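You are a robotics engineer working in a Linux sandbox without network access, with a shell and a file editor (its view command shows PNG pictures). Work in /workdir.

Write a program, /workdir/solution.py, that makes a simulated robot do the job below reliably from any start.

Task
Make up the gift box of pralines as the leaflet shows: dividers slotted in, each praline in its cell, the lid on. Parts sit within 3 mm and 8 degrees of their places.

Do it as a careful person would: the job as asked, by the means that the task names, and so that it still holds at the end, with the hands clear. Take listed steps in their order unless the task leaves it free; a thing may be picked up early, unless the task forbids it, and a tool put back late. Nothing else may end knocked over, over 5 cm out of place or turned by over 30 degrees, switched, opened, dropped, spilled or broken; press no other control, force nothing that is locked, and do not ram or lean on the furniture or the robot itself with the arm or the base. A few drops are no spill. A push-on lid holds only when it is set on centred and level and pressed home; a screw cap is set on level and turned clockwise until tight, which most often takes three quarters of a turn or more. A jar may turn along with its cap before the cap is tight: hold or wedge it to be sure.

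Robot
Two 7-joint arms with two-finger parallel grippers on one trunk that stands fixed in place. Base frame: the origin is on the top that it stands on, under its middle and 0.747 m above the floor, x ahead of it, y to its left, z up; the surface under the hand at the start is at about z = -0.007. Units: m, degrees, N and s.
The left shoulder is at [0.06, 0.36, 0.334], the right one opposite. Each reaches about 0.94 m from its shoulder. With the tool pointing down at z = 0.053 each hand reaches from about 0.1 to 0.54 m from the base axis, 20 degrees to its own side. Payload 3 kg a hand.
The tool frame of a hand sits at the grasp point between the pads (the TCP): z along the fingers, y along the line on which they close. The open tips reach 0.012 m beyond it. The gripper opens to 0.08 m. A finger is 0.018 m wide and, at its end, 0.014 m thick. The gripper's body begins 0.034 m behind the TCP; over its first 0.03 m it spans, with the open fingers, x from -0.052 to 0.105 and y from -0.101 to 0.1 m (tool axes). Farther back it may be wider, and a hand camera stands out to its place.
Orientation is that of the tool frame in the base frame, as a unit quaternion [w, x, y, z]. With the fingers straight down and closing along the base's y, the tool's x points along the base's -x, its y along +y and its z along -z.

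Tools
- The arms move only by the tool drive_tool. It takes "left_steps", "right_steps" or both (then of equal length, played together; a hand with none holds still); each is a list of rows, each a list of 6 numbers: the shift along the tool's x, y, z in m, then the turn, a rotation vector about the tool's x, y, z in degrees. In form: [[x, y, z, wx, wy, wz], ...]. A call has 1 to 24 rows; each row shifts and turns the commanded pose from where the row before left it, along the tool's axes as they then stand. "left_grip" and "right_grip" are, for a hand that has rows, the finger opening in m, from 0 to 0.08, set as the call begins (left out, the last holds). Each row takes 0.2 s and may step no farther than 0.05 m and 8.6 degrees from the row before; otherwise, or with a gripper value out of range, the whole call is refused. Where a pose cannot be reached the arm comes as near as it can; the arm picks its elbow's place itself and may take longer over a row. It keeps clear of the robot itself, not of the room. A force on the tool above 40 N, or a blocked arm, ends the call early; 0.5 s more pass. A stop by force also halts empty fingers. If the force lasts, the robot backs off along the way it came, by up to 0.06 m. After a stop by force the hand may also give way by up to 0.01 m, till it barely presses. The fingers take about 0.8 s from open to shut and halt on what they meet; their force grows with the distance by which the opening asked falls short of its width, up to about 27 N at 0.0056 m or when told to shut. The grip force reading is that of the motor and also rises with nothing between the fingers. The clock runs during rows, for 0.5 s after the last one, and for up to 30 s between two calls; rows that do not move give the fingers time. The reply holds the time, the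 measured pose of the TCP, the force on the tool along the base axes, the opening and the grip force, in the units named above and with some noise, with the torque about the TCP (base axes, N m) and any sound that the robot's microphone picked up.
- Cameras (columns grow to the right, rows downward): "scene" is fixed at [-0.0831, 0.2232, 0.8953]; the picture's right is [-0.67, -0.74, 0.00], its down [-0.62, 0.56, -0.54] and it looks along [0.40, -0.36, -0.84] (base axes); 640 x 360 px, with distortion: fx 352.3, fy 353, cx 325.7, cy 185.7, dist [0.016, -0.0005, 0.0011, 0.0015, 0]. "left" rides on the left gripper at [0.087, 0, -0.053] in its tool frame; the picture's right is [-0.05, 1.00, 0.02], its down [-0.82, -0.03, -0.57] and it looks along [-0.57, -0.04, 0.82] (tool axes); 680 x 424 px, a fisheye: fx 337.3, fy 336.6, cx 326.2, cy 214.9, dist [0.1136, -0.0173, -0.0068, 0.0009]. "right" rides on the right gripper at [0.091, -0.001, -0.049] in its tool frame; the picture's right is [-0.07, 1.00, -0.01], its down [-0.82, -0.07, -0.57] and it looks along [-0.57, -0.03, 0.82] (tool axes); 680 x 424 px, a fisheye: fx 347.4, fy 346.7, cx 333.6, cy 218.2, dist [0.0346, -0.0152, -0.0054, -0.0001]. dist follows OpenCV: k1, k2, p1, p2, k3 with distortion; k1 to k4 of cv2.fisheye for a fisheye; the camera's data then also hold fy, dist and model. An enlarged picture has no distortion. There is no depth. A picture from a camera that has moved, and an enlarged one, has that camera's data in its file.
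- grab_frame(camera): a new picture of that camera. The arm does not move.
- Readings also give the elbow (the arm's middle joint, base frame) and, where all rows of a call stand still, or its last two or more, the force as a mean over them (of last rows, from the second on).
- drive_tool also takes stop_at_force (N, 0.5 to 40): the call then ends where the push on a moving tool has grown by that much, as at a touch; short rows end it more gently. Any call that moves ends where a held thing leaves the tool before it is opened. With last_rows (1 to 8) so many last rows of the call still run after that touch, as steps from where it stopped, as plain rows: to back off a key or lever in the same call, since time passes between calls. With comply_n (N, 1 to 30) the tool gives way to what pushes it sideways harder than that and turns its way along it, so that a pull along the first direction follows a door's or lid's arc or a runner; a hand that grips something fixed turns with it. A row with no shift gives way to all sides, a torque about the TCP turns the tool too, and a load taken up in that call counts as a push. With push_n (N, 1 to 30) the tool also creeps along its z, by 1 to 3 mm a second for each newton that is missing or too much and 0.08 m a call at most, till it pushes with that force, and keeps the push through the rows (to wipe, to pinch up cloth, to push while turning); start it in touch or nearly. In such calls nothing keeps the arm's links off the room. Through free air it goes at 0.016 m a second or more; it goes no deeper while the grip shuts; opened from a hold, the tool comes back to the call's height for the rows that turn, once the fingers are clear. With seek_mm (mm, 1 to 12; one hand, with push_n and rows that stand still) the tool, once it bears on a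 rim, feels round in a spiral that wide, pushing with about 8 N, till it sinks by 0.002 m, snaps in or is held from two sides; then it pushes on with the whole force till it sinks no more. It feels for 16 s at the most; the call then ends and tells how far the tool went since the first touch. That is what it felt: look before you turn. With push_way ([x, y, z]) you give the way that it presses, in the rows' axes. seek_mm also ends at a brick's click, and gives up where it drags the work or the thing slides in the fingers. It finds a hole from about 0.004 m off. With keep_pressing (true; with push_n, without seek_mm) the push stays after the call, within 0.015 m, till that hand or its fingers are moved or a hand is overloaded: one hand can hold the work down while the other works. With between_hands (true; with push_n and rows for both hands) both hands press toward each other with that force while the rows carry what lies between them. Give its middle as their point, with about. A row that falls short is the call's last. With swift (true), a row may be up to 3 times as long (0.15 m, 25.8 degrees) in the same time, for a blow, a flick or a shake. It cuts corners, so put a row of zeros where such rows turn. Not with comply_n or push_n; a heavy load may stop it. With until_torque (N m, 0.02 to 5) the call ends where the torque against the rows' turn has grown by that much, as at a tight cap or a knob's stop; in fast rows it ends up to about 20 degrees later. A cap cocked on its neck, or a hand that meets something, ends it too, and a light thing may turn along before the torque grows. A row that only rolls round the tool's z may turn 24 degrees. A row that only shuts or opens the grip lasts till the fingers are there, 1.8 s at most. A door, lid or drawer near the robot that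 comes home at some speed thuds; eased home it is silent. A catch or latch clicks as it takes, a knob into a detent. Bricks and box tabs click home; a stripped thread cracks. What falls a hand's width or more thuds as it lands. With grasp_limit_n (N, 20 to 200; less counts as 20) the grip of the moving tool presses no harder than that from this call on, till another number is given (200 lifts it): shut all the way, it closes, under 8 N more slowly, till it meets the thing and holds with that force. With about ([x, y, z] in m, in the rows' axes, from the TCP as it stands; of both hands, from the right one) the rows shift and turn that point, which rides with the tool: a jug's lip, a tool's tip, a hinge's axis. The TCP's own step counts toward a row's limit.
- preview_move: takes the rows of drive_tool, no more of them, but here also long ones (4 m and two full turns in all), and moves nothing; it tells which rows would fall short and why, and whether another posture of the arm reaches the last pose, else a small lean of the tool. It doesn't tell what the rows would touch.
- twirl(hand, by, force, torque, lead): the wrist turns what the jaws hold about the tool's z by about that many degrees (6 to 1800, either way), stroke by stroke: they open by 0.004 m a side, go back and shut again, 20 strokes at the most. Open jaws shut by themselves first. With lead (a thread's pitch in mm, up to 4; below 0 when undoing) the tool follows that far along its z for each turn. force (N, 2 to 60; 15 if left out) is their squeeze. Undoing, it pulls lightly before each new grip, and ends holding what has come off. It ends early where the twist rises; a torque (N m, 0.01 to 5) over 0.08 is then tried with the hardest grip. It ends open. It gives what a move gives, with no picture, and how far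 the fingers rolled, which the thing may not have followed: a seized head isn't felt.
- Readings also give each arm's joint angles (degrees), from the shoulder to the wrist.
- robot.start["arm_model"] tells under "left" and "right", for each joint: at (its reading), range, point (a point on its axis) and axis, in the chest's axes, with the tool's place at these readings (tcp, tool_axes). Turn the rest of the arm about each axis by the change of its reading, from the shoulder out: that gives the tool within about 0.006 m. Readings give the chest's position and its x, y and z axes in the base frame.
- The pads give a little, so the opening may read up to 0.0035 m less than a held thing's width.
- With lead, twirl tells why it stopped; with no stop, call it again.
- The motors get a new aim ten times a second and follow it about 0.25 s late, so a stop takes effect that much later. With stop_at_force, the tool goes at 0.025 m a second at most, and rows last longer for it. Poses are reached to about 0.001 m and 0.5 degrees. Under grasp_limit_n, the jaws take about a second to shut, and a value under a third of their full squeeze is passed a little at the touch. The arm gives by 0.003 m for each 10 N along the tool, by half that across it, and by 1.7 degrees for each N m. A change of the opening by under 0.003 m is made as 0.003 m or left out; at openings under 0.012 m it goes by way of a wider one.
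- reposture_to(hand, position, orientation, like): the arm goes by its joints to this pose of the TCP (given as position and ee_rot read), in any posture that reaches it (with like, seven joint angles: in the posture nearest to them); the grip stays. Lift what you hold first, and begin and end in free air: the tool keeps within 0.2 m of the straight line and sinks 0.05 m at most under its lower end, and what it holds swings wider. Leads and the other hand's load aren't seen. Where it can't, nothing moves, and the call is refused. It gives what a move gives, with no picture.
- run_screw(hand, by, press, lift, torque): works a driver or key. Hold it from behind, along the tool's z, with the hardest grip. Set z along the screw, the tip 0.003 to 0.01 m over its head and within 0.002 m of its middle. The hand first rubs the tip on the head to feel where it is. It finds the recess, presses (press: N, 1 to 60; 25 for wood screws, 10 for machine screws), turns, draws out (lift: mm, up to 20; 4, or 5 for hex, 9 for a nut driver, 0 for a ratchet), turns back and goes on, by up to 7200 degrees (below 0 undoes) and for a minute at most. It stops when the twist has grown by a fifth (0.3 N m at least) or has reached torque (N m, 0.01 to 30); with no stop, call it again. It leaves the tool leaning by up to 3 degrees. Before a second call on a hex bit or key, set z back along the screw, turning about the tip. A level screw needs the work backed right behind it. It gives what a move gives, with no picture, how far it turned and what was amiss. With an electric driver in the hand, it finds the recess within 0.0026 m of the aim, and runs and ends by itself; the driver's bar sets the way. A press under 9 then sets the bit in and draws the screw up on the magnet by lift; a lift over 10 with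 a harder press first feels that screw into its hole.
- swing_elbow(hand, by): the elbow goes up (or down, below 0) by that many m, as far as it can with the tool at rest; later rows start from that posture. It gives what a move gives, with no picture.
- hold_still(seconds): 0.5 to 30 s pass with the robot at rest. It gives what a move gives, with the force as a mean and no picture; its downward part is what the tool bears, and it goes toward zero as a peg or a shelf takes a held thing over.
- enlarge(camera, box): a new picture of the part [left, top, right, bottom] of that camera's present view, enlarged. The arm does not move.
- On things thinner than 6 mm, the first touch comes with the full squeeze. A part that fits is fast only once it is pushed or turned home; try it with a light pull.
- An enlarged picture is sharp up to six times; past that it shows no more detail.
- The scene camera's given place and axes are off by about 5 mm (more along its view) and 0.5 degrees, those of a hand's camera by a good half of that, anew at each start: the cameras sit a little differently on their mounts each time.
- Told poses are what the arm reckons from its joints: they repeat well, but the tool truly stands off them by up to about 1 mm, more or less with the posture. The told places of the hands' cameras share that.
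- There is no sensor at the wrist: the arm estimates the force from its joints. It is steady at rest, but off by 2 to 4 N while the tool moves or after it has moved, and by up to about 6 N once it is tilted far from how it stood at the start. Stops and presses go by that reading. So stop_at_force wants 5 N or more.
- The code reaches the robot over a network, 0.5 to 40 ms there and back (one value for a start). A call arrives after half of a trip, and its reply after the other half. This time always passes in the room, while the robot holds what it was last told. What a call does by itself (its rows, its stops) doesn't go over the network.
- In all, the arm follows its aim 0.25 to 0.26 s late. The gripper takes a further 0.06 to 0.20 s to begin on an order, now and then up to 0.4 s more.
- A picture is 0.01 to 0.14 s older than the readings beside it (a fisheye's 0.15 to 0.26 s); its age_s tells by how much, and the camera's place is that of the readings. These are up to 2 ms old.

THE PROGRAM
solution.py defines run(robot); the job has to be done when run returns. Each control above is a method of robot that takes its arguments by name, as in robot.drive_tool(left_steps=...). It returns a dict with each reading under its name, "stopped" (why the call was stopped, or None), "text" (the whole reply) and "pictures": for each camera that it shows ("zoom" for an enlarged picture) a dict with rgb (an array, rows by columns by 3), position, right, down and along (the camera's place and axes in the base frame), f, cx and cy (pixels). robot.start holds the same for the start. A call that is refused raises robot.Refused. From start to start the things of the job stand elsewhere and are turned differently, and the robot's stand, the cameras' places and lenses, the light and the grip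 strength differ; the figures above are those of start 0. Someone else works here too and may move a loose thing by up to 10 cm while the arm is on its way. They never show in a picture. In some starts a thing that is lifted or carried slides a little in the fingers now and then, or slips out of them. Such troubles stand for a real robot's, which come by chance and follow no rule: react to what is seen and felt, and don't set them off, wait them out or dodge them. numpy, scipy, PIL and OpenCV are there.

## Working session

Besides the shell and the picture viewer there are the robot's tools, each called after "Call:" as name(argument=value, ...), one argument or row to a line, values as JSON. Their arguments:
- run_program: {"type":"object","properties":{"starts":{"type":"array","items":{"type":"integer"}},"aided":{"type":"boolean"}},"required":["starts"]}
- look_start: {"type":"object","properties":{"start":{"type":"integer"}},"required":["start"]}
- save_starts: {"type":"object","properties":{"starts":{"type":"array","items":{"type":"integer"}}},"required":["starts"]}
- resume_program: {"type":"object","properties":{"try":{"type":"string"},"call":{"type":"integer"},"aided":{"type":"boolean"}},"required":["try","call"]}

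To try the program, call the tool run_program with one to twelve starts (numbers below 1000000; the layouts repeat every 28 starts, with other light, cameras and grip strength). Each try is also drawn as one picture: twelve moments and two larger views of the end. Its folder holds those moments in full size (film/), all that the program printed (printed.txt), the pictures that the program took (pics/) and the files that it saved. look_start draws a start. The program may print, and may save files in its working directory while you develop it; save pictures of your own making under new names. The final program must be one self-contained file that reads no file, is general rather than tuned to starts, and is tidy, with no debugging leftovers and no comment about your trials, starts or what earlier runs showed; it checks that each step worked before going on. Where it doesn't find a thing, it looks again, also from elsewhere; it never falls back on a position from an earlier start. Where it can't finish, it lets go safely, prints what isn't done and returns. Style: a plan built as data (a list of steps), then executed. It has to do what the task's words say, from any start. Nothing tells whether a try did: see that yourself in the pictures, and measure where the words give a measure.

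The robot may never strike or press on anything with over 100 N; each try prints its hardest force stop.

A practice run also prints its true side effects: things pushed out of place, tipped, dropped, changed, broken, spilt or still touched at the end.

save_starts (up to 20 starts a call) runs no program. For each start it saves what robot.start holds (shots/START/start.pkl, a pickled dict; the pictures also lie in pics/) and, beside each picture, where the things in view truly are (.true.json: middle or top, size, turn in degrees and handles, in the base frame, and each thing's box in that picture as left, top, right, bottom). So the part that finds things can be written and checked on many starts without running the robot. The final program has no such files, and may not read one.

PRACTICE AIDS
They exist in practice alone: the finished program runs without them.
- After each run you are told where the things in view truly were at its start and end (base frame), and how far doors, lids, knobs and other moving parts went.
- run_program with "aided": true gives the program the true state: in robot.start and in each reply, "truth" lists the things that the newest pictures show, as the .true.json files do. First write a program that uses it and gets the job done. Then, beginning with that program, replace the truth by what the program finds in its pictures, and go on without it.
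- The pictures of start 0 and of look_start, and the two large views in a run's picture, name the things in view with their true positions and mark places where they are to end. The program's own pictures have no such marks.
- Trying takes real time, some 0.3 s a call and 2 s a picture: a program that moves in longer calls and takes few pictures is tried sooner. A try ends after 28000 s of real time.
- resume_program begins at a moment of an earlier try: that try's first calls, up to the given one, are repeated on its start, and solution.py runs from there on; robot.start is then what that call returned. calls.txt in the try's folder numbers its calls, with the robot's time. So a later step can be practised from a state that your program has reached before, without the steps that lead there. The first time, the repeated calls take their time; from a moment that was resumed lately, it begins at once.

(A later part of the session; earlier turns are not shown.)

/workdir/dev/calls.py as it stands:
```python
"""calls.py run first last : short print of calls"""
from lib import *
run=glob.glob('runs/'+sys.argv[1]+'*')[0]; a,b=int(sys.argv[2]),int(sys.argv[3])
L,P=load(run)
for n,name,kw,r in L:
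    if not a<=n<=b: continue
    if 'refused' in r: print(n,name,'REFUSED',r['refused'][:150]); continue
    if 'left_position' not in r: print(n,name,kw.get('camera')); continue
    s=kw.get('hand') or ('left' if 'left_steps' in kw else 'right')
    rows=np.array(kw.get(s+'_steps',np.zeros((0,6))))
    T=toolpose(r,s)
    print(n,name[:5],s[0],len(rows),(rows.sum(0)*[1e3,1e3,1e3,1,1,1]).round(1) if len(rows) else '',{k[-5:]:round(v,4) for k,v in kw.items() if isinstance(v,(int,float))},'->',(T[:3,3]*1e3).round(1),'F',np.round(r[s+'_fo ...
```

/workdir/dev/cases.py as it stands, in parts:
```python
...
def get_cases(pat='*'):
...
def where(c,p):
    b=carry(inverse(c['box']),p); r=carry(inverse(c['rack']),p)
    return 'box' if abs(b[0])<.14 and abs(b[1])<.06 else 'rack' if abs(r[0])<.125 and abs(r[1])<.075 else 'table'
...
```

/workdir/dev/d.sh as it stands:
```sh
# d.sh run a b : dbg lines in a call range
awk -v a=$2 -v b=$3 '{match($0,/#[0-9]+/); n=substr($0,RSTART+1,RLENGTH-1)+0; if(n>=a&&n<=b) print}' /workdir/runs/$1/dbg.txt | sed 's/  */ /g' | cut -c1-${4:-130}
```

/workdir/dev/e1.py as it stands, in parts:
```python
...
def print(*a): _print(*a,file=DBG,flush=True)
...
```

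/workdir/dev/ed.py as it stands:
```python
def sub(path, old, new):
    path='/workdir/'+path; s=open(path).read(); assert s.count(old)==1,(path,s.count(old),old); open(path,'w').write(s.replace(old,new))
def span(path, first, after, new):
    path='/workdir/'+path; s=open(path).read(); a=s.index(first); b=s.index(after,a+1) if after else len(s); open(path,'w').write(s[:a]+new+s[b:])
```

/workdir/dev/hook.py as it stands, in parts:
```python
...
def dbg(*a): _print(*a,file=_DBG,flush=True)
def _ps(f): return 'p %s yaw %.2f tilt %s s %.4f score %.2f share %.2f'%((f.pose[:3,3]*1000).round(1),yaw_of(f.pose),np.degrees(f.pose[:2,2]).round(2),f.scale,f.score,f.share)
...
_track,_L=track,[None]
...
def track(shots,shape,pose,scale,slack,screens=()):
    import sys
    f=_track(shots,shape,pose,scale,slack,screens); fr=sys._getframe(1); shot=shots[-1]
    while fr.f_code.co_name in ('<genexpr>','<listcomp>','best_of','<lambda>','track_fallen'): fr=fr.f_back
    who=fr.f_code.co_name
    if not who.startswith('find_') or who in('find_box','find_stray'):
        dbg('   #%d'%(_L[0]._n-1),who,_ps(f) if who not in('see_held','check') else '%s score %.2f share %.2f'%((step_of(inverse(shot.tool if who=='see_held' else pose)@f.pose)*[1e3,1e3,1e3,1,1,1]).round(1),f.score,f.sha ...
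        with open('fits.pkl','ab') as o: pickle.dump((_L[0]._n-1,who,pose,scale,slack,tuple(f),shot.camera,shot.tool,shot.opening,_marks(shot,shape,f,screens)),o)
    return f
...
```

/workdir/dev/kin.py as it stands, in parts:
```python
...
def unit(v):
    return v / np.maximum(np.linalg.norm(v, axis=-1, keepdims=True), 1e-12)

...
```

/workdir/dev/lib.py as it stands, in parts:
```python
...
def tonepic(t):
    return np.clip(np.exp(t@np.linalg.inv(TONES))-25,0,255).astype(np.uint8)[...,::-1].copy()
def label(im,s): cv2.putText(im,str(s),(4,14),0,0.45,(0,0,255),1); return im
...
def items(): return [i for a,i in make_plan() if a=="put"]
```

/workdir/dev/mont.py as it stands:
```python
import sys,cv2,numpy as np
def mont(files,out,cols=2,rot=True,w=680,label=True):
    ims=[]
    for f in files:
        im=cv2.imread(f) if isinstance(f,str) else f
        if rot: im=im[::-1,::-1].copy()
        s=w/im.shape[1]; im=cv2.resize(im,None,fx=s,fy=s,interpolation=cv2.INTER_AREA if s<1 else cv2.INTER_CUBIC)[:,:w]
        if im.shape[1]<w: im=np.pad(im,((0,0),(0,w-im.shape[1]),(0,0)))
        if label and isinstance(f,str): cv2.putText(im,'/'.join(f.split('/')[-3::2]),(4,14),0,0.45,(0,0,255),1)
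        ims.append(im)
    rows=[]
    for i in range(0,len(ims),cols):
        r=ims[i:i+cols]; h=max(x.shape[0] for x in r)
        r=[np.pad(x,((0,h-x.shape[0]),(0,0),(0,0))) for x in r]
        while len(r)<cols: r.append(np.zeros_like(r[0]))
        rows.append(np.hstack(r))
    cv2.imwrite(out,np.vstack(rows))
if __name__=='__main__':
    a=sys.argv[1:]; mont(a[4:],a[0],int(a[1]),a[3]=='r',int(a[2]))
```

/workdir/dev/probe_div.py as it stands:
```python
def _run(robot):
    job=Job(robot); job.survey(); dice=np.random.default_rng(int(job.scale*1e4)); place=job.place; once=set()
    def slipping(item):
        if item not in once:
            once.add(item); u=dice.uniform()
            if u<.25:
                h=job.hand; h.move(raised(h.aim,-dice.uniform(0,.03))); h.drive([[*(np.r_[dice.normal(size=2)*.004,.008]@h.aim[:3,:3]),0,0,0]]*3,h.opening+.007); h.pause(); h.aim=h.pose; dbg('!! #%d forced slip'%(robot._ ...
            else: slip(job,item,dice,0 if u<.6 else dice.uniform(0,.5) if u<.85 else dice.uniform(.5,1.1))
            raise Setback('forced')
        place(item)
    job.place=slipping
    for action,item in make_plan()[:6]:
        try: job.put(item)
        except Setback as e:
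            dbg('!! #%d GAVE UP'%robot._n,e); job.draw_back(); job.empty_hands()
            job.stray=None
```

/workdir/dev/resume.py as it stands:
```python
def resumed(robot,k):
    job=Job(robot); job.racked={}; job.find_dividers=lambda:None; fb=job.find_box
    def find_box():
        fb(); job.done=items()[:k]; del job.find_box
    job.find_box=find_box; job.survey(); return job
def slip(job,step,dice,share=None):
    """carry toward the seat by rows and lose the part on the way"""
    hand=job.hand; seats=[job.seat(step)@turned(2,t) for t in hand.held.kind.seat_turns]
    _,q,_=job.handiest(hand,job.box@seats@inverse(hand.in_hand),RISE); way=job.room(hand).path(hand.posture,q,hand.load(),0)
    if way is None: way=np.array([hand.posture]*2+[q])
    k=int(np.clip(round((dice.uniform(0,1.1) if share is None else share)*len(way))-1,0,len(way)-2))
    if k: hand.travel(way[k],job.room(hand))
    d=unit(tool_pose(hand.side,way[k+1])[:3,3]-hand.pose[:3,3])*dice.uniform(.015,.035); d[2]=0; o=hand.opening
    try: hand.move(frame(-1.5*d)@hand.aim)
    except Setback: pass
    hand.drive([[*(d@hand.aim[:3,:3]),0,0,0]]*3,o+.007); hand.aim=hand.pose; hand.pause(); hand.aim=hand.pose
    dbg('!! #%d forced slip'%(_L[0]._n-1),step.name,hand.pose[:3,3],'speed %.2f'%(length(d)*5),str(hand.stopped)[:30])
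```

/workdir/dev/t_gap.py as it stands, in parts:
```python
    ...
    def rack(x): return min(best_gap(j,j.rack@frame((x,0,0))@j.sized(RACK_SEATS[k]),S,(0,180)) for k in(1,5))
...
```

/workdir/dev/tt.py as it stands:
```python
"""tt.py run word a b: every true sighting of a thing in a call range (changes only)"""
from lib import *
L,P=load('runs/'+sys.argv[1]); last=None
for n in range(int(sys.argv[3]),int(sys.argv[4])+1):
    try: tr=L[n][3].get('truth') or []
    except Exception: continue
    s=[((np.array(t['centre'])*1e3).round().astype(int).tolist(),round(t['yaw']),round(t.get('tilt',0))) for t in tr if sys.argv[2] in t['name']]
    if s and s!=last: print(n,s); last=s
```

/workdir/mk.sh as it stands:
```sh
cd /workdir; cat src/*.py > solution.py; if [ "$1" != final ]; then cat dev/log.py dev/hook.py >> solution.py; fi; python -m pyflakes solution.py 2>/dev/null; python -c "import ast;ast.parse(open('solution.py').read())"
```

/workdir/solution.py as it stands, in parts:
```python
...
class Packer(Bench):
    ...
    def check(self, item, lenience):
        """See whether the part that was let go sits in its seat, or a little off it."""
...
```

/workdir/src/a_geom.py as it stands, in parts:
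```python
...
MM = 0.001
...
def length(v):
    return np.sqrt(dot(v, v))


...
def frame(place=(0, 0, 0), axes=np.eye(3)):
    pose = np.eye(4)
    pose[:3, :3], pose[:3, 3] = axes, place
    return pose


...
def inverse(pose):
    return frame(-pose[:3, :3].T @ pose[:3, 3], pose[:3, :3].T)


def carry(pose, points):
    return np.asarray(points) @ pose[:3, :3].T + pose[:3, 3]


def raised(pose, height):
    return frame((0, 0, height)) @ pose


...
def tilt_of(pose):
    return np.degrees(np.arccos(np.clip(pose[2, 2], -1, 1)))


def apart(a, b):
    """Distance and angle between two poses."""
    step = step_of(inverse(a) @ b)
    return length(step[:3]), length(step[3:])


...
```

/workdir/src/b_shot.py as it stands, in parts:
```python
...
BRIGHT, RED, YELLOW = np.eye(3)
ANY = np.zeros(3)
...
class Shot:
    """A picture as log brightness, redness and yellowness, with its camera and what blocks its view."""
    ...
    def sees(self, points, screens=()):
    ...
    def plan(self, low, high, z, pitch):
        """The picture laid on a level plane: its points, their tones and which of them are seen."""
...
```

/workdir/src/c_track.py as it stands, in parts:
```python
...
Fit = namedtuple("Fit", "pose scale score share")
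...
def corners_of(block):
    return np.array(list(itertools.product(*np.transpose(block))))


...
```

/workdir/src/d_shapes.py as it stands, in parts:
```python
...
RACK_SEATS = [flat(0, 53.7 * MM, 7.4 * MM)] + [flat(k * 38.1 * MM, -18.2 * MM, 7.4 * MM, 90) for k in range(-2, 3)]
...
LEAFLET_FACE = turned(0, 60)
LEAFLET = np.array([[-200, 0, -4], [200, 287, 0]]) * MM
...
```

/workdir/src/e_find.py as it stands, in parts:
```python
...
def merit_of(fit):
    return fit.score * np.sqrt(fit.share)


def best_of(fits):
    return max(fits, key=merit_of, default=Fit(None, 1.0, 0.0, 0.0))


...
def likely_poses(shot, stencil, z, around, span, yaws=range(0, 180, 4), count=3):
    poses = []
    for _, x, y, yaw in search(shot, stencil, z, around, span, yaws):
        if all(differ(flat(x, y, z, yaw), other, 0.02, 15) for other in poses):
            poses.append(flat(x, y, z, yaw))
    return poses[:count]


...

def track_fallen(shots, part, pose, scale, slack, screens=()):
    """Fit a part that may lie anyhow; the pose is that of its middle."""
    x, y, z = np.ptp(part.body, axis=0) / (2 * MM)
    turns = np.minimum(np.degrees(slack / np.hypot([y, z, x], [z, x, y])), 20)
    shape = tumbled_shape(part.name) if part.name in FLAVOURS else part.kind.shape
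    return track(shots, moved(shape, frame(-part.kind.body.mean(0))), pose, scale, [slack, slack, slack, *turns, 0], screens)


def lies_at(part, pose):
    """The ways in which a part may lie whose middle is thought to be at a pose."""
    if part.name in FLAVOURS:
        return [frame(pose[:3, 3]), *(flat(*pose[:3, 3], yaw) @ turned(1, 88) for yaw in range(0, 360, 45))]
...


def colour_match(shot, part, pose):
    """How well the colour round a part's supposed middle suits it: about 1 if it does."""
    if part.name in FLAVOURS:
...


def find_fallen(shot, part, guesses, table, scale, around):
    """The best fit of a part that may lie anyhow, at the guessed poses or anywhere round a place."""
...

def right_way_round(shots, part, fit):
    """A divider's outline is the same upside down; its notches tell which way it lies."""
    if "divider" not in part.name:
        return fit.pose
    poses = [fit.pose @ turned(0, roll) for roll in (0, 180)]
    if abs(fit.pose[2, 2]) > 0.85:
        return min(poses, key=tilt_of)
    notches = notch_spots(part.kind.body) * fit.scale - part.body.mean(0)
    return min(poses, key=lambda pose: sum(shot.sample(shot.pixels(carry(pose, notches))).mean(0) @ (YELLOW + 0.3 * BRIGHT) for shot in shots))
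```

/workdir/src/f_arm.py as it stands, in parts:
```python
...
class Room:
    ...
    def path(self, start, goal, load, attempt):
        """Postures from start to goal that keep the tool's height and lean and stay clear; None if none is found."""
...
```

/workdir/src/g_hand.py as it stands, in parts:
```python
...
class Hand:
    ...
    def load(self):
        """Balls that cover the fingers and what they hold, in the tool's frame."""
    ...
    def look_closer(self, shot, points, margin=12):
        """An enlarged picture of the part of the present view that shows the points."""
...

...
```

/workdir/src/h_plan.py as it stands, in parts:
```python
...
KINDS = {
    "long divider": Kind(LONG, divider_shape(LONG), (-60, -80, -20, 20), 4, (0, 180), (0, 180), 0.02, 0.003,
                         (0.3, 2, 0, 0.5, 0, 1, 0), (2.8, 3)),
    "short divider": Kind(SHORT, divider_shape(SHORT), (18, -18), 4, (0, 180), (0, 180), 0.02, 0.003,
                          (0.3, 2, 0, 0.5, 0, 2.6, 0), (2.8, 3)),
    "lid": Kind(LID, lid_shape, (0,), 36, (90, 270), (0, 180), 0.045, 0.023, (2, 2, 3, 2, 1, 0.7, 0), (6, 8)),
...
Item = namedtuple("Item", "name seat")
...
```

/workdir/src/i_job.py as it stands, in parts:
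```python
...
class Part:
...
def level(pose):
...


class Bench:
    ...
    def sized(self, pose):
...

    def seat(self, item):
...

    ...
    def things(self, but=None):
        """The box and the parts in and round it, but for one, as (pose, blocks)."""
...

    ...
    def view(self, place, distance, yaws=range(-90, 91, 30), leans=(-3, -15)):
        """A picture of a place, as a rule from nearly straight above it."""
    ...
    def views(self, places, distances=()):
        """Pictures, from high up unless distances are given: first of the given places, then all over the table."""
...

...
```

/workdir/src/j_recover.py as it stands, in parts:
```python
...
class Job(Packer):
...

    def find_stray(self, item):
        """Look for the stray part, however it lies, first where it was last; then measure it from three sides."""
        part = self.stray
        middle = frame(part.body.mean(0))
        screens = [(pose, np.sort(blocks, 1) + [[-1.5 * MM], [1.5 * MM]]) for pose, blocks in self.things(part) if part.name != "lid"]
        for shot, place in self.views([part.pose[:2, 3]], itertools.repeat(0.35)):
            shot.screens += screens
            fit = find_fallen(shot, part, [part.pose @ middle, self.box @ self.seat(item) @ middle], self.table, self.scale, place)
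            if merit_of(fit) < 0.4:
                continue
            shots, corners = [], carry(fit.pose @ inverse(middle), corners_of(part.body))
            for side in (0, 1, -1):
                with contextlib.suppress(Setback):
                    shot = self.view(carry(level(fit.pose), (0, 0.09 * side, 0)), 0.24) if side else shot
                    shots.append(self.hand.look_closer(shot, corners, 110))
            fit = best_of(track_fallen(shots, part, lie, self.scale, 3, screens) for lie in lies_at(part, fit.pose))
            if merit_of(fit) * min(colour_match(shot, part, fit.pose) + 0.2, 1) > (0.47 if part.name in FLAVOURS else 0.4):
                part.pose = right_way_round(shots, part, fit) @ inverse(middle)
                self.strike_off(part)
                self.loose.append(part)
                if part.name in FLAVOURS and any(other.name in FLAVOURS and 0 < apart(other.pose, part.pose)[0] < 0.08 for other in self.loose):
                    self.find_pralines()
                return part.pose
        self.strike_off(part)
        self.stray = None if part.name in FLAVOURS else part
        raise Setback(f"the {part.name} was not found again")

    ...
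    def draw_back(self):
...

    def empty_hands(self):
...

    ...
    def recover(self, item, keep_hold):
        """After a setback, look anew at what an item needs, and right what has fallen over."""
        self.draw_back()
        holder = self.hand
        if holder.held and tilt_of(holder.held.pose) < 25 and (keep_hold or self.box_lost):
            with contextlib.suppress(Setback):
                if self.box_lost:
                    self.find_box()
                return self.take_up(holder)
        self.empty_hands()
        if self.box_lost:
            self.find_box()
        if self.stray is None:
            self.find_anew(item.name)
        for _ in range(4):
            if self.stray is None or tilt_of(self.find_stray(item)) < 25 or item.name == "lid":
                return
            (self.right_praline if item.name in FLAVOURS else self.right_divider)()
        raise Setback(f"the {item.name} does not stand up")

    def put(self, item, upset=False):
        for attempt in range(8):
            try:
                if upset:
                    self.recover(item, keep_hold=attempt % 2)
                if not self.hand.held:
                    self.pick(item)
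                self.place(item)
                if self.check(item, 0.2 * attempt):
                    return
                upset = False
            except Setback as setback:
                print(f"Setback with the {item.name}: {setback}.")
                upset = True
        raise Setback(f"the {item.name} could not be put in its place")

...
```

```bash
cd /workdir; cat >> dev/cases.py <<'E'
def cshot(v):
    p=dict(v['pic']); rgb(p); return Shot(p,v['tool'],v['mount'],v['opening'])
def cjob(c):
    j=Job.__new__(Job); j.table,j.scale,j.box,j.rack=c['table'],c['scale'],c['box'],c['rack']; j.leaflet=Fit(*c['leaflet'])
    j.done=[Item(*i) for i in c['done']]; j.loose=[Part(n,p,j.scale) for n,p in c['loose']]; j.stray=Part(c['item'][0],c['pose'],j.scale); j.loose.append(j.stray)
    j.racked={k:min(j.loose,key=lambda p:apart(p.pose,j.rack@j.sized(RACK_SEATS[k]))[0]) for k in c['racked']}
    return j
def tile(c,s,poses,w=300,half=.16):
    t=c['true'][0]; pts,tones,seen=s.plan(np.subtract(t['centre'][:2],half),np.add(t['centre'][:2],half),t['centre'][2],2*half/w); im=tonepic(tones)[:w,:w].copy()
    for pose,col in poses:
        if pose is None: continue
        b=KINDS[c['item'][0]].body*c['scale']
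        for q in carry(pose,corners_of(b)):
            q=s.eye+(q-s.eye)*(t['centre'][2]-s.eye[2])/(q[2]-s.eye[2]); cv2.circle(im,tuple(((q[:2]-t['centre'][:2]+half)*w/2/half).astype(int).tolist()),2,col,-1)
    cv2.circle(im,(w//2,w//2),12,(0,255,0),1)
    return label(im,'%s/%d'%(c['run'][-3:],c['n']))
E
cat > dev/x.py <<'E'
from cases import *
want='149/58 149/316 160/131 164/597 164/709 165/324 166/60 162/612'.split()
ims=[tile(c,cshot(c['views'][0]),[(c['pose'],(255,0,0)),(c['found'],(0,0,255))]) for c in get_cases() if '%s/%d'%(c['run'][-3:],c['n']) in want]
cv2.imwrite('/workdir/v/a.png',np.vstack([np.hstack(ims[:4]),np.hstack(ims[4:])]))
E
python dev/x.py | head -c 1000
```

```text
(no output)
```

View /workdir/v/a.png

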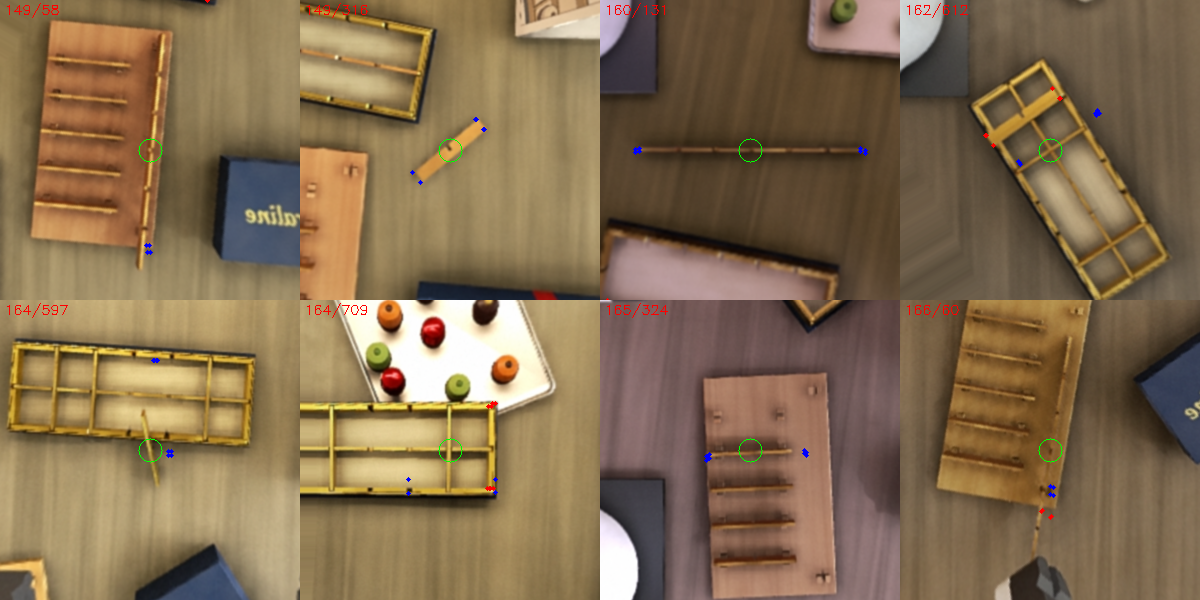

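```bash
cd /workdir; cat > dev/t_st1.py <<'E'
from cases import *
from multiprocessing import Pool
CS=[];last=None
for c in get_cases():
    t=c['true'][0] if c['true'] else None
    if not c['clean'] or t is None or t['centre'][2]<-.1 or (c['run'],tuple(t['centre']))==last: continue
    last=(c['run'],tuple(t['centre']))
    if '%s/%d'%(c['run'][-3:],c['n']) in '162/582 162/612 162/1042 164/709 164/739 164/766 164/795 165/352 165/406 165/433 165/459 165/485'.split(): continue
    CS.append(c)
def cands(c,mode):
    j=cjob(c); part=j.stray; middle=frame(part.body.mean(0)); s=cshot(c['views'][0]); table=j.table
    s.screens.append((j.leaflet.pose @ LEAFLET_FACE, [LEAFLET * j.leaflet.scale]))
    scr=[(pose, np.sort(blocks, 1) + [[-1.5 * MM], [1.5 * MM]]) for pose, blocks in j.things(part)]
    if 'h' in mode: scr=[(p,(b+carry(inverse(p),s.eye))/2) for p,b in scr]
    s.screens+=scr
    g=[part.pose@middle,j.box@j.seat(Item(*c['item']))@middle]
    if 'd' in mode: g[0]=raised(g[0],min(0,table+.014-g[0][2,3]))
    half=part.body[1,0]/MM; around=part.pose[:2,3]
    more=[lie for pose in likely_poses(s,[(-half-9,half+9,-15,15,0),(-half,half,-6,6,1)],table+.01,around,.24,count=8) for lie in lies_at(part,pose)[:2]]
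    if 'n' in mode: more+=likely_poses(s,[(-half-15,half+15,-8,8,0),(-half,half,-2,2,2)],table+.015,around,.24,range(0,180,2),count=8)
    out=[]
    for k,p in enumerate(g+more):
        f=track_fallen([s],part,p,j.scale,6); t=c['true'][0]; d=np.abs(carry(inverse(f.pose),t['centre']))*1e3
        out.append((k<2,f.score,f.share,colour_match(s,part,f.pose),d[0],length(d[1:]),f.pose))
    return out
if __name__=='__main__':
  for mode in sys.argv[1:]:
    t0=time.time()
    with Pool(2) as p: R=p.starmap(cands,[(c,mode) for c in CS])
    pickle.dump(R,open('/tmp/st1_%s.pkl'%mode,'wb')); bad=[]
    for c,r in zip(CS,R):
        m=np.array([(1.25 if x[0] else 1)*x[1]*x[2]**.5*x[3] for x in r]); ok=np.array([x[4]<(60 if c['item'][0][0]=='l' else 15) and x[5]<12 for x in r])
        a,b=m[ok].max(initial=0),m[~ok].max()
        if a<b+.05 or a<.4: bad.append('%s/%d %.2f:%.2f'%(c['run'][-3:],c['n'],a,b))
    print(mode,len(CS),int(time.time()-t0),bad)
E
python dev/t_st1.py o hd hdn | head -c 3000
```

```text
o 62 44 ['t65/154 0.74:0.82', 't65/234 0.74:0.74', '149/58 0.89:0.91', '149/289 0.90:0.88', '149/316 0.97:1.21', '157/58 0.77:0.76', '157/262 0.73:0.96', '157/381 0.77:0.93', '160/72 0.47:0.56', '160/131 0.45:1.09', '162/72 0.75:0.76', '162/151 0.91:0.89', '162/379 0.97:1.03', '162/813 1.03:1.03', '164/81 0.00:0.66', '164/212 0.95:0.93', '164/450 0.84:0.81', '164/597 0.76:0.81', '165/59 0.62:0.62', '165/119 1.06:1.23', '165/198 1.20:1.25', '165/324 0.79:0.85', '166/60 0.43:0.41', '166/97 0.55:0.71', '167/296 0.76:0.91', '167/368 0.71:0.72', '167/449 0.85:0.92', '167/568 0.84:0.80']
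hd 62 50 ['149/289 0.90:1.08', '162/151 0.91:1.03', '166/60 0.42:0.43', '167/449 0.94:0.92']
hdn 62 88 ['149/289 0.90:1.08', '162/151 0.91:1.03', '166/60 0.42:0.43', '167/449 0.94:0.92']
```

```bash
cd /workdir; cat > dev/x.py <<'E'
from t_st1 import *
R=pickle.load(open('/tmp/st1_hd.pkl','rb')); A=[]
for c,r in zip(CS,R):
    m=np.array([(1.25 if x[0] else 1)*x[1]*x[2]**.5*x[3] for x in r]); ok=np.array([x[4]<(60 if c['item'][0][0]=='l' else 15) and x[5]<12 for x in r])
    a,b=np.argmax(m*ok),np.argmax(m*~ok); A.append((m[a],m[b]))
    if m[b]>.6 or m[a]<.55: print('%s/%d'%(c['run'][-3:],c['n']),c['item'][0][0],'T',np.round(r[a][1:6],2),'F',np.round(r[b][1:6],2),where(c,r[b][6][:3,3]),(carry(inverse(c['rack']),r[b][6][:3,3])*1e3).round())
print(np.percentile(A,[0,10,50,90,100],axis=0).round(2).T)
E
python dev/x.py | sed 's/  */ /g' | head -c 3500
```

```text
149/289 s T [0.75 1. 1.19 2.3 1.76] F [ 0.73 1. 1.19 4.28 12.97] rack [ 93. -24. 20.]
157/117 s T [0.85 1. 1.2 0.66 1.34] F [ 0.62 1. 1.2 25.13 5.54] rack [93. 6. 11.]
157/532 s T [0.86 1. 1.2 0.02 4.02] F [ 0.82 0.54 1.2 57.38 103.56] rack [-78. -26. 2.]
160/72 l T [0.59 0.89 0.86 2.02 2.79] F [ 0.87 0.44 0.73 51.08 136.71] box [249. -7. 9.]
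160/131 l T [0.58 1. 0.62 1.46 2.77] F [ 0.81 0.51 0.64 18.36 106.35] box [340. 1. 15.]
162/151 s T [0.76 1. 1.2 0.88 2.35] F [ 0.69 1. 1.2 4.01 14.73] rack [109. 5. 22.]
162/750 s T [0.9 1. 0.92 1.42 2.65] F [ 0.96 0.33 1.11 11.57 109.79] box [227. 142. 11.]
164/212 s T [0.78 1. 1.2 0.76 2.11] F [ 0.52 1. 1.2 27.62 2.37] rack [94. 12. 10.]
164/479 s T [0.9 1. 1.17 2.06 0.66] F [ 0.74 0.48 1.2 93.09 64.84] box [266. 109. 8.]
164/532 s T [0.94 1. 1.13 1.25 2.99] F [ 0.7 1. 1.12 29.83 5.06] table [175. 174. 10.]
164/597 s T [0.84 0.87 1.03 5.81 9.75] F [ 0.86 0.62 1.03 239.87 84.82] table [126. -22. 7.]
166/60 l T [ 0.56 1. 0.74 50.05 10.83] F [ 0.48 1. 0.72 85.26 9.54] rack [35. 61. 18.]
167/124 s T [0.9 1. 1. 0.89 3.6 ] F [ 0.64 1. 1. 23.44 5.48] rack [3. 4. 7.]
167/261 s T [0.94 1. 1.2 0.76 4.83] F [ 0.51 1. 1.2 37.21 2.89] rack [67. 27. 6.]
167/449 s T [ 0.9 0.9 1.09 3.54 10.98] F [ 0.88 0.9 1.09 2.67 13.86] box [198. -94. 2.]
[[0.42 0.75 0.97 1.31 1.36]
 [0.01 0.18 0.43 0.69 1.08]]
```

```bash
cd /workdir; cat > dev/t_st2.py <<'E'
from t_st1 import *
R=pickle.load(open('/tmp/st1_hd.pkl','rb'))
def st2(i,mode):
    c,r=CS[i],R[i]; j=cjob(c); part=j.stray; t=c['true'][0]
    m=np.array([(1.25 if x[0] else 1)*x[1]*x[2]**.5*x[3] for x in r]); pose=r[m.argmax()][6]
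    Z=[v for v in c['views'] if v['zoom']]; shots=None
    for k in range(0,len(Z)-2,3):
        ss=[cshot(v) for v in Z[k:k+3]]
        if all(s.sees(np.array([t['centre']]*2)+[[0,0,0],[.02,.02,0]]).any() for s in ss): shots=ss; break
    if shots is None: return None
    scr=[(p, np.sort(b, 1) + [[-1.5 * MM], [1.5 * MM]]) for p, b in j.things(part)]
    for s in shots: s.screens+=[(p,(b+carry(inverse(p),s.eye))/2) for p,b in scr] if 'h' in mode else scr
    if 'z' in mode:
        e=cshot(c['views'][0]).eye; p=pose[:3,3]; pose=frame(e+(p-e)*(np.clip(p[2],j.table+.004,j.table+.015)-e[2])/(p[2]-e[2]),pose[:3,:3])
    f=best_of(track_fallen(shots,part,lie,j.scale,5 if '5' in mode else 3) for lie in lies_at(part,level(pose) if 'v' in mode else pose))
    if 'l' in mode: f=best_of([f,*(track_fallen(shots,part,f.pose@frame((k*part.body[1,0]/8,0,0)),j.scale,3) for k in range(-4,5))])
    d=carry(inverse(f.pose),t['centre'])*1e3; tl=tilt_of(f.pose); tt=t.get('tilt',0)
    return f.score,f.share,min(colour_match(shots[0],part,f.pose)+.2,1),abs(d[0]),length(d[1:]),min(tl,180-tl)-min(tt,180-tt)
if __name__=='__main__':
  for mode in sys.argv[1:]:
    t0=time.time()
    with Pool(2) as p: S=p.starmap(st2,[(i,mode) for i in range(len(CS))])
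    A=np.array([s for s in S if s]); print(mode,len(A),int(time.time()-t0),'merit',np.percentile(A[:,0]*A[:,1]**.5*A[:,2],[0,10,50]).round(2),'err',np.percentile(np.abs(A[:,3:]),[50,90],axis=0).T.round(1).tolist())
    for c,s in zip(CS,S):
        if s and (s[3]>4 or s[4]>3.5 or abs(s[5])>22): print('   %s/%d'%(c['run'][-3:],c['n']),c['item'][0][0],c['true'][0].get('tilt'),' '.join('%.2f'%v for v in s))
E
python dev/t_st2.py o h hz5 hz5l z5l | head -c 4000
```

```text
o 60 23 merit [0.12 0.54 0.76] err [[0.6, 3.7], [1.6, 2.9], [2.2, 16.5]]
   149/58 l 15 0.70 1.00 0.61 15.96 11.04 60.55
   149/289 s 90 0.61 1.00 1.00 2.13 5.88 -41.62
   157/58 l 4 0.69 1.00 1.00 38.64 2.89 0.80
   157/454 s 4 0.81 1.00 0.78 0.26 3.65 2.87
   160/131 l 0 0.60 0.67 0.72 0.08 6.45 56.90
   162/72 l 0 0.55 0.94 1.00 40.09 1.59 2.68
   164/81 l 0 0.58 1.00 1.00 41.36 3.17 0.41
   165/59 l 4 0.70 1.00 1.00 24.42 1.86 -0.41
   166/60 l 2 0.48 1.00 1.00 79.38 16.24 50.25
h 60 22 merit [0.12 0.54 0.75] err [[0.6, 6.4], [1.6, 3.1], [2.3, 16.9]]
   149/58 l 15 0.70 1.00 0.61 15.96 11.04 60.55
   149/289 s 90 0.61 1.00 1.00 2.13 5.88 -41.62
   157/58 l 4 0.69 1.00 1.00 38.64 2.89 0.80
   157/454 s 4 0.81 1.00 0.78 0.26 3.65 2.87
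   160/131 l 0 0.60 0.67 0.72 0.08 6.45 56.90
   162/72 l 0 0.55 0.94 1.00 40.09 1.59 2.68
   164/81 l 0 0.59 1.00 1.00 34.12 3.11 0.41
   164/153 l 3 0.80 0.86 1.00 5.35 1.11 -0.31
   165/59 l 4 0.70 1.00 1.00 24.42 1.86 -0.41
   166/60 l 2 0.48 1.00 1.00 79.38 16.24 50.25
hz5 60 28 merit [0.12 0.53 0.77] err [[0.6, 3.3], [1.5, 2.7], [2.4, 17.6]]
   149/58 l 15 0.73 0.99 0.59 6.70 11.22 60.38
   149/289 s 90 0.61 1.00 1.00 2.10 5.76 -40.91
   157/58 l 4 0.71 1.00 1.00 27.34 2.07 3.37
   157/454 s 4 0.81 1.00 0.78 0.27 3.65 2.86
   160/131 l 0 0.58 0.67 0.72 0.13 1.70 75.50
   162/72 l 0 0.55 0.94 1.00 40.08 1.60 2.68
   164/81 l 0 0.59 0.99 1.00 28.48 3.06 0.44
   165/59 l 4 0.70 1.00 1.00 22.47 1.86 -0.45
   166/60 l 2 0.50 1.00 1.00 79.64 16.18 49.78
hz5l 60 73 merit [0.13 0.57 0.77] err [[0.5, 2.2], [1.5, 2.7], [2.4, 11.2]]
   149/58 l 15 0.73 0.99 0.59 6.53 11.24 60.51
   157/454 s 4 0.81 1.00 0.78 0.30 3.64 2.85
   160/131 l 0 0.58 0.67 0.72 0.09 1.69 75.38
   162/72 l 0 0.61 0.86 1.00 4.79 1.57 2.68
   162/813 s 90 0.76 1.00 1.00 0.38 2.37 -25.93
   166/60 l 2 0.56 1.00 1.00 48.00 16.12 52.59
z5l 60 74 merit [0.13 0.57 0.77] err [[0.5, 1.9], [1.5, 2.7], [2.4, 9.3]]
   149/58 l 15 0.73 0.99 0.59 6.53 11.24 60.51
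   157/454 s 4 0.81 1.00 0.78 0.30 3.64 2.85
   160/131 l 0 0.58 0.67 0.72 0.09 1.69 75.38
   162/72 l 0 0.61 0.86 1.00 4.79 1.57 2.68
   162/813 s 90 0.76 1.00 1.00 0.38 2.37 -25.93
   166/60 l 2 0.56 1.00 1.00 48.00 16.12 52.59
```

```bash
cd /workdir; python - <<'E'
s=open('dev/t_st2.py').read()
s=s.replace("    if 'z' in mode:","""    if 'a' in mode:
        sh=part.kind.shape; tone=ANY if 'A' in mode else unit(YELLOW+.5*RED)
        def shape(eye):
            p=sh(eye); p[(p[:,6:]==YELLOW).all(1),6:]=tone; return p
        part.kind=part.kind._replace(shape=shape)
    if 'z' in mode:""")
open('dev/t_st2.py','w').write(s)
E
python dev/t_st2.py hlaA hla hl | head -c 3000
```

```text
hlaA 60 68 merit [0.15 0.62 0.82] err [[0.5, 1.4], [1.5, 2.4], [0.9, 12.8]]
   162/72 l 0 0.72 0.90 1.00 1.68 6.49 0.20
   162/151 s 90 0.60 1.00 0.94 0.09 3.66 -0.43
   164/285 s 0 0.67 1.00 1.00 0.55 2.74 48.14
   166/60 l 2 0.71 1.00 1.00 47.55 18.31 67.08
   167/498 s 0 0.60 1.00 0.83 0.89 5.53 19.64
hla 60 69 merit [0.12 0.55 0.77] err [[0.6, 1.9], [1.4, 2.8], [2.7, 13.8]]
   149/58 l 15 0.78 0.99 0.61 7.06 11.50 62.41
   157/454 s 4 0.80 1.00 0.79 0.28 3.65 2.83
   160/131 l 0 0.66 0.67 0.72 0.09 1.59 73.80
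   162/72 l 0 0.59 0.90 1.00 7.24 1.36 3.12
   166/60 l 2 0.55 0.99 1.00 45.16 13.17 78.60
hl 60 70 merit [0.13 0.57 0.77] err [[0.5, 1.8], [1.3, 2.8], [2.4, 12.2]]
   149/58 l 15 0.73 0.98 0.59 3.12 11.26 60.59
   157/454 s 4 0.81 1.00 0.78 0.24 3.64 2.85
   160/131 l 0 0.60 0.67 0.72 0.08 6.45 56.90
   162/658 s 90 0.82 0.60 0.92 0.02 3.06 -24.50
   164/153 l 3 0.80 0.86 1.00 5.35 1.11 -0.31
   166/60 l 2 0.56 1.00 1.00 47.99 16.13 52.59
```

```bash
cd /workdir; python dev/calls.py 044_start162 443 456 | cut -c1-170 | head -c 2500; python dev/tt.py 044_start162 'short gold' 443 456 | cut -c1-130 | head -c 1200;  grep -a '!!' runs/044_start162/dbg.txt | tail -22 | cut -c1-90 | head -c 1500
```

```text
443 repos r 0  {} -> [ 462.4 -185.2  110.3] F [-1.  1. -0.] o 0.0799  
444 repos r 0  {} -> [ 361.8 -203.9   63. ] F [-0.  2. -1.] o 0.0799  
445 drive r 1 [0. 0. 0. 0. 0. 0.] {'_grip': 0.0196} -> [ 362.  -203.8   63. ] F [-1.  1. -1.] o 0.0199  
446 drive r 3 [17.9 -3.9 23.2 -0.  -0.1  0. ] {} -> [ 359.9 -215.2   36. ] F [-0.  1. -1.] o 0.0199  
447 drive r 9 [ 8.4  0.  27.8  0.   0.   0. ] {'force': 6} -> [ 359.8 -215.    11. ] F [ 0.  2. -1.] o 0.0199 stopped in row 9 (right hand): the force on the tool passed 
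448 drive r 1 [0. 0. 0. 0. 0. 0.] {'_grip': 0.0} -> [ 359.9 -215.    11. ] F [ 0.  2. -1.] o 0.012  
449 drive r 6 [-13.   -0.1 -43.1   0.    0.    0. ] {} -> [ 360.  -215.    55.5] F [-0.  2. -2.] o 0.012  
450 repos r 0  {} -> [ 456.8 -126.2  146. ] F [-2.  1. -0.] o 0.012  
451 repos r 0  {} -> [479.1 -36.  249.3] F [-3.  1.  0.] o 0.012  
452 repos r 0  {} -> [422.3  50.6 333.4] F [-3.  1.  1.] o 0.0 stopped (right hand): the held thing left the tool; the comm 
453 hold_ r 0  {'conds': 0.5} -> [422.6  50.3 333.3] F [-3.  1.  1.] o 0.0  
454 drive r 1 [0. 0. 0. 0. 0. 0.] {'_grip': 0.01} -> [422.6  50.3 333.2] F [-3.  1.  1.] o 0.0101  
455 drive r 6 [ -0.3 -44.9  -3.1   0.    0.    0. ] {} -> [422.4  50.7 378.6] F [-3. -1.  1.] o 0.0101  
456 repos r 0  {} -> [438.   -5.1 354.5] F [-2.  0.  1.] o 0.0101  
443 [([183, 208, 11], -96, 0), ([179, 171, 11], -96, 0), ([379, -180, -2], -145, 90), ([307, -108, 7], 57, 0), ([221, -239, 7], 57
448 [([183, 208, 11], -96, 0), ([179, 171, 11], -96, 0), ([379, -180, -2], 156, 90), ([307, -108, 7], 57, 0), ([221, -239, 7], 57,
449 [([183, 208, 11], -96, 0), ([179, 171, 11], -96, 0), ([379, -180, 43], 84, 90), ([307, -108, 7], 57, 0), ([221, -239, 7], 57, 
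450 [([183, 208, 11], -96, 0), ([179, 171, 11], -96, 0), ([474, -90, 135], 163, 59), ([307, -108, 7], 57, 0), ([221, -239, 7], 57,
451 [([183, 208, 11], -96, 0), ([179, 171, 11], -96, 0), ([497, 1, 242], 170, 26), ([307, -108, 7], 57, 0), ([221, -239, 7], 57, 0
452 [([183, 208, 11], -96, 0), ([179, 171, 11], -96, 0), ([432, 251, 211], -53, 88), ([307, -108, 7], 57, 0), ([221, -239, 7], 57,
453 [([183, 208, 11], -96, 0), ([179, 171, 11], -96, 0), ([408, 449, -32], 25, 97), ([307, -108, 7], 57, 0), ([221, -239, 7], 57, 
454 [([183, 208, 11], -96, 0), ([179, 171, 11], -96, 0), ([385, 537, -730], -88, 173), ([307, -108, 7], 57, 0), ([221, -239, 7], 5
455 [([183, 208, 11], -96, 0), ([179, 171, 11], -96, 0), ([385, 579, -741], 82, 86), ([307, -108, 7], 57, 0), ([221, -239, 7], 57,
456 [([183, 208, 11],!! #68 forced slip long divider [0.248  0.0273 0.0679] speed 0.09 None
!! shifted 0.025
!! #147 forced slip short divider [0.2223 0.0067 0.069 ] speed 0.10 None
!! #266 forced slip short divider [ 0.2721 -0.029   0.0712] speed 0.12 None
!! #375 forced slip short divider [0.1843 0.1132 0.0906]
!! #452 hand_over: stopped (right hand): the held thing left the tool; the commanded pose 
!! #452 right_divider: stopped (right hand): the held thing left the tool; the commanded p
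!! #452 recover: stopped (right hand): the held thing left the tool; the commanded pose is
!! #535 pick: the fingers missed the short divider
!! #578 pick: the short divider lay askew between the fingers
!! #608 forced slip short divider [ 0.2683 -0.2252  0.0661] speed 0.11 None
!! #654 take_fallen: the right hand did not get to its place
!! #654 right_divider: the right hand did not get to its place
!! #654 recover: the right hand did not get to its place
!! #695 take_fallen: the right hand did not get to its place
!! #695 right_divider: the right hand did not get to its place
!! #695 recover: the right hand did not get to its place
!! #809 forced slip short divider [ 0.2942 -0.0306  0.0645] speed 0.14 None
!! #903 find_stray: the short divider was not found again
!! #903 recover: the short divider was not found again
!! #989 find_stray: the short divider was not found again
!! #989 recover: the short divider was not found again
```

```bash
cd /workdir; python dev/calls.py 044_start162 649 656 | cut -c1-200 | head -c 1500; python - <<'E' | head -c 1500
import sys; sys.path.insert(0,'dev')
from lib import *
L,P=load('runs/044_start162')
for n in (654,695):
    r=L[n][3]; print({k:str(v)[:200] for k,v in r.items() if 'reach' in k}, r['right_joint angles'])
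E
python dev/calls.py 044_start165 155 162 | cut -c1-150;  python dev/calls.py 044_start165 190 195 | cut -c1-150; sh dev/d.sh 044_start165 140 180 110 | grep -v '^#' | head -12
```

```text
649 drive r 9 [-11.    0.   26.8   0.    0.    0. ] {'force': 6} -> [ 229.  -245.3   25.2] F [-0.  2. -1.] o 0.0199  
650 drive r 4 [ 17.1   0.  -41.6   0.    0.    0. ] {} -> [ 229.1 -245.8   70. ] F [-0.  1. -1.] o 0.0199  
651 repos r 0  {} -> [ 224.  -227.2   72.6] F [-0.  0. -2.] o 0.0199  
652 repos r 0  {} -> [ 199.3 -213.4   89.6] F [-0.  0. -2.] o 0.0199  
653 drive r 1 [0. 0. 0. 0. 0. 0.] {'_grip': 0.0196} -> [ 199.2 -213.1   89.3] F [-1.  0. -2.] o 0.0199  
654 drive r 4 [-30.1  -8.7  25.   -0.2   0.    0.1] {} -> [ 200.1 -215.1   85.1] F [-2.  0. -2.] o 0.0199  
655 hold_ r 0  {'conds': 0.5} -> [ 200.1 -215.2   85.1] F [-2.  0. -2.] o 0.0199  
656 drive r 1 [0. 0. 0. 0. 0. 0.] {'_grip': 0.0299} -> [ 200.1 -215.2   85.1] F [-2.  0. -2.] o 0.03  
{'right hand out of reach, approached as far as the arm can': "row 1 (row 1: the arm would meet the robot's body; short by 0.008 m and 0.0 degrees)"} [-43.3, 37.3, 77.2, 158.3, 142.2, -26.2, -75.0]
{'right hand out of reach, approached as far as the arm can': "row 3 (row 3: the arm would meet the robot's body; short by 0.005 m and 0.0 degrees)"} [4.5, 18.3, 3.7, 156.6, -146.2, -25.1, -169.5]
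155 repos r 0  {} -> [252.6  47.7  91.5] F [-1.  0.  3.] o 0.0798  
156 repos r 0  {} -> [255.7 177.5  66.4] F [-1.  0.  2.] o 0.0798  
157 repos r 0  {} -> [247.  212.3  61.6] F [-0.  1.  2.] o 0.0798  
158 drive r 1 [0. 0. 0. 0. 0. 0.] {'_grip': 0.0203} -> [247.2 211.8  61.6] F [-1.  1.  2.] o 0.0206  
159 drive r 3 [-12.   -1.4  19.1  -0.    0.    0. ] {} -> [250.9 209.2  38.9] F [-2.  1.  3.] o 0.0206  
160 drive r 9 [-10.7   0.   27.    0.    0.    0. ] {'force': 6} -> [251.  210.1  28.5] F [0. 1. 4.] o 0.0206 stopped in row 5 (right hand): the force
161 drive r 1 [0. 0. 0. 0. 0. 0.] {'_grip': 0.0} -> [250.3 209.2  28.7] F [0. 1. 2.] o 0.0  
162 hold_ r 0  {'conds': 0.5} -> [250.5 209.2  28.9] F [0. 1. 2.] o 0.0  
190 repos r 0  {} -> [246.9 211.1  62.7] F [0. 0. 3.] o 0.0798  
191 drive r 1 [0. 0. 0. 0. 0. 0.] {'_grip': 0.0203} -> [246.9 211.   62.4] F [0. 0. 2.] o 0.0199  
192 drive r 3 [-12.6  -1.6  19.6  -0.    0.    0. ] {} -> [251.1 208.5  39.3] F [-1.  0.  2.] o 0.0199  
193 drive r 9 [-10.8   0.   26.9   0.    0.    0. ] {'force': 6} -> [251.5 209.3  28.7] F [-1.  0.  5.] o 0.0199 stopped in row 6 (right hand): the fo
194 drive r 1 [0. 0. 0. 0. 0. 0.] {'_grip': 0.0} -> [250.9 208.5  28.6] F [-2. -0.  2.] o 0.0  
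195 hold_ r 0  {'conds': 0.5} -> [251.  208.6  28.7] F [-2. -0.  2.] o 0.0  
 #149 find_stray p [248.8 209.9 3.1] yaw 172.54 tilt [ 7.31 54.98] s 1.0147 score 0.70 share 1.00
 #149 find_stray p [249.4 212.1 -2.3] yaw 172.55 tilt [ -3.66 -32.3 ] s 1.0147 score 0.55 share 1.00
 #149 find_stray p [249. 209.7 3.5] yaw 173.14 tilt [ 6.39 54.9 ] s 1.0147 score 0.69 share 1.00
 #149 find_stray p [248.8 209.8 3.2] yaw 172.47 tilt [ 7.43 54.96] s 1.0147 score 0.69 share 1.00
!! #161 take_fallen: the fingers missed the short divider
!! #161 right_divider: the fingers missed the short divider
!! #161 recover: the fingers missed the short divider
PRINT #161 Setback with the short divider: the fingers missed the short divider.
 #177 find_stray p [ 208.2 -112. 25.1] yaw 141.81 tilt [-3.96 -8.14] s 1.0147 score 0.29 share 1.00
 #177 find_stray p [ 210.6 -110. 28.8] yaw 142.07 tilt [35.14 45.19] s 1.0147 score 0.30 share 1.00
 #177 find_stray p [ 205.7 -118.1 25.1] yaw 143.18 tilt [28.87 38.44] s 1.0147 score 0.26 share 1.00
 #177 find_stray p [ 214.6 -119.4 23.7] yaw 144.25 tilt [-32.72 -45.2 ] s 1.0147 score 0.31 share 1.00
```

```bash
cd /workdir/dev; python - <<'E'
from ed import *
span('src/j_recover.py','    def find_stray(self, item):','            if merit_of(fit) * min(', '''    def masked(self, shot):
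        """Take account of the known things in a picture; as they look like a divider, one is not even sought in front of them."""
        nearer = 0.5 * ("divider" in self.stray.name)
        for pose, blocks in self.things(self.stray) * (self.stray.name != "lid"):
            blocks = np.sort(blocks, 1) + [[-1.5 * MM], [1.5 * MM]]
            shot.screens.append((pose, blocks + nearer * (carry(inverse(pose), shot.eye) - blocks)))
        return shot

    def find_stray(self, item):
        """Look for the stray part, however it lies, first where it was last; then measure it from three sides."""
        part = self.stray
        middle = frame(part.body.mean(0))
        guesses = [raised(part.pose, min(self.table + 0.008 - part.pose[2, 3], 0)) @ middle, self.box @ self.seat(item) @ middle]
        for shot, place in self.views([part.pose[:2, 3]], itertools.repeat(0.35)):
            fit = find_fallen(self.masked(shot), part, guesses, self.table, self.scale, place)
            if merit_of(fit) < 0.35:
                continue
            shots, corners = [], carry(fit.pose @ inverse(middle), corners_of(part.body))
            for side in (0, 1, -1):
                with contextlib.suppress(Setback):
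                    shot = self.view(carry(level(fit.pose), (0, 0.09 * side, 0)), 0.24) if side else shot
                    shots.append(self.masked(self.hand.look_closer(shot, corners, 110)))
            fit = measure_fallen(shots, part, fit.pose, self.scale)
''')
sub('src/e_find.py','def right_way_round(','''def measure_fallen(shots, part, pose, scale):
    """The best fit near a pose; a divider is also tried farther along its length."""
    fit = best_of(track_fallen(shots, part, lie, scale, 3) for lie in lies_at(part, pose))
    shifts = np.linspace(-0.5, 0.5, 9 * ("divider" in part.name)) * part.body[1, 0]
    return best_of([fit, *(track_fallen(shots, part, fit.pose @ frame((shift, 0, 0)), scale, 3) for shift in shifts)])


def right_way_round(''')
sub('src/e_find.py','def track_fallen(shots, part, pose, scale, slack, screens=()):','def track_fallen(shots, part, pose, scale, slack):')
sub('src/e_find.py','[slack, slack, slack, *turns, 0], screens)','[slack, slack, slack, *turns, 0])')
E
cd ..; sed -n '/def masked/,/def take_fallen/p' src/j_recover.py | tail -22; grep -n "in('find_box','find_stray')" dev/hook.py; ls dev/*.py | xargs -n1 basename | tr '\n' ' '
```

```text
        for shot, place in self.views([part.pose[:2, 3]], itertools.repeat(0.35)):
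            fit = find_fallen(self.masked(shot), part, guesses, self.table, self.scale, place)
            if merit_of(fit) < 0.35:
                continue
            shots, corners = [], carry(fit.pose @ inverse(middle), corners_of(part.body))
            for side in (0, 1, -1):
                with contextlib.suppress(Setback):
                    shot = self.view(carry(level(fit.pose), (0, 0.09 * side, 0)), 0.24) if side else shot
                    shots.append(self.masked(self.hand.look_closer(shot, corners, 110)))
            fit = measure_fallen(shots, part, fit.pose, self.scale)
            if merit_of(fit) * min(colour_match(shot, part, fit.pose) + 0.2, 1) > (0.47 if part.name in FLAVOURS else 0.4):
                part.pose = right_way_round(shots, part, fit) @ inverse(middle)
                self.strike_off(part)
                self.loose.append(part)
                if part.name in FLAVOURS and any(other.name in FLAVOURS and 0 < apart(other.pose, part.pose)[0] < 0.08 for other in self.loose):
                    self.find_pralines()
                return part.pose
        self.strike_off(part)
        self.stray = None if part.name in FLAVOURS else part
        raise Setback(f"the {part.name} was not found again")

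    def take_fallen(self, foot, holds):
21:    if not who.startswith('find_') or who in('find_box','find_stray'):
base.py calls.py cases.py e1.py e2.py ed.py ev.py fake.py fit_box.py fit_box2.py fit_pad.py fit_pral.py fit_things.py grips.py hook.py j10.py j11.py j12.py j13.py j14.py j15.py j16.py j2.py j3.py j4.py j5.py j6.py j7.py j8.py j9.py judge.py kin.py lib.py log.py mont.py off.py ov.py pics.py pinches.py pp.py probe_body.py probe_div.py probe_drop.py probe_fine.py probe_grip.py probe_grip2.py probe_grip3.py probe_grip4.py probe_play.py probe_prev.py probe_slip.py probe_stand.py probe_top.py refus.py rel.py replay.py resume.py survey_probe.py t1.py t18.py t18b.py t18c.py t2.py t3.py t_a.py t_body.py t_box.py t_chk.py t_col.py t_dry.py t_ease.py t_gap.py t_held.py t_inh.py t_ins.py t_lid.py t_lie.py t_part.py t_pin.py t_post.py t_pral.py t_reach.py t_rk.py t_rk2.py t_st.py t_st1.py t_st2.py t_stand.py t_stray.py t_survey.py t_th.py t_th2.py tr.py tt.py x.py y.py z.py 
```

```bash
cd /workdir/dev; python - <<'E'
from ed import *
sub('src/j_recover.py','''        if self.box_lost:
            self.find_box()
        if self.stray is None:''','''        if self.box_lost or self.stray and "divider" in item.name:
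            self.find_box()
        if self.stray is None:''')
sub('src/j_recover.py','for attempt in range(8):','for attempt in range(10):')
sub('src/j_recover.py','self.check(item, 0.2 * attempt)','self.check(item, min(0.2 * attempt, 1.2))')
sub('dev/hook.py',"'track_fallen'): fr=fr.f_back","'track_fallen'): fr=fr.f_back\n    if fr.f_code.co_name=='measure_fallen': return f")
s=open('/workdir/dev/hook.py').read()+'''
_mf=measure_fallen
def measure_fallen(*a):
    f=_mf(*a); dbg('   #%d'%(_L[0]._n-1),'measured',_ps(f)); return f
'''
open('/workdir/dev/hook.py','w').write(s)
sub('dev/probe_div.py',"job.draw_back(); job.empty_hands()\n            job.stray=None","return")
E
cd ..; sh mk.sh; cat dev/resume.py dev/probe_div.py >> solution.py; python -c "import ast;ast.parse(open('solution.py').read())"
```

```text
(no output)
```

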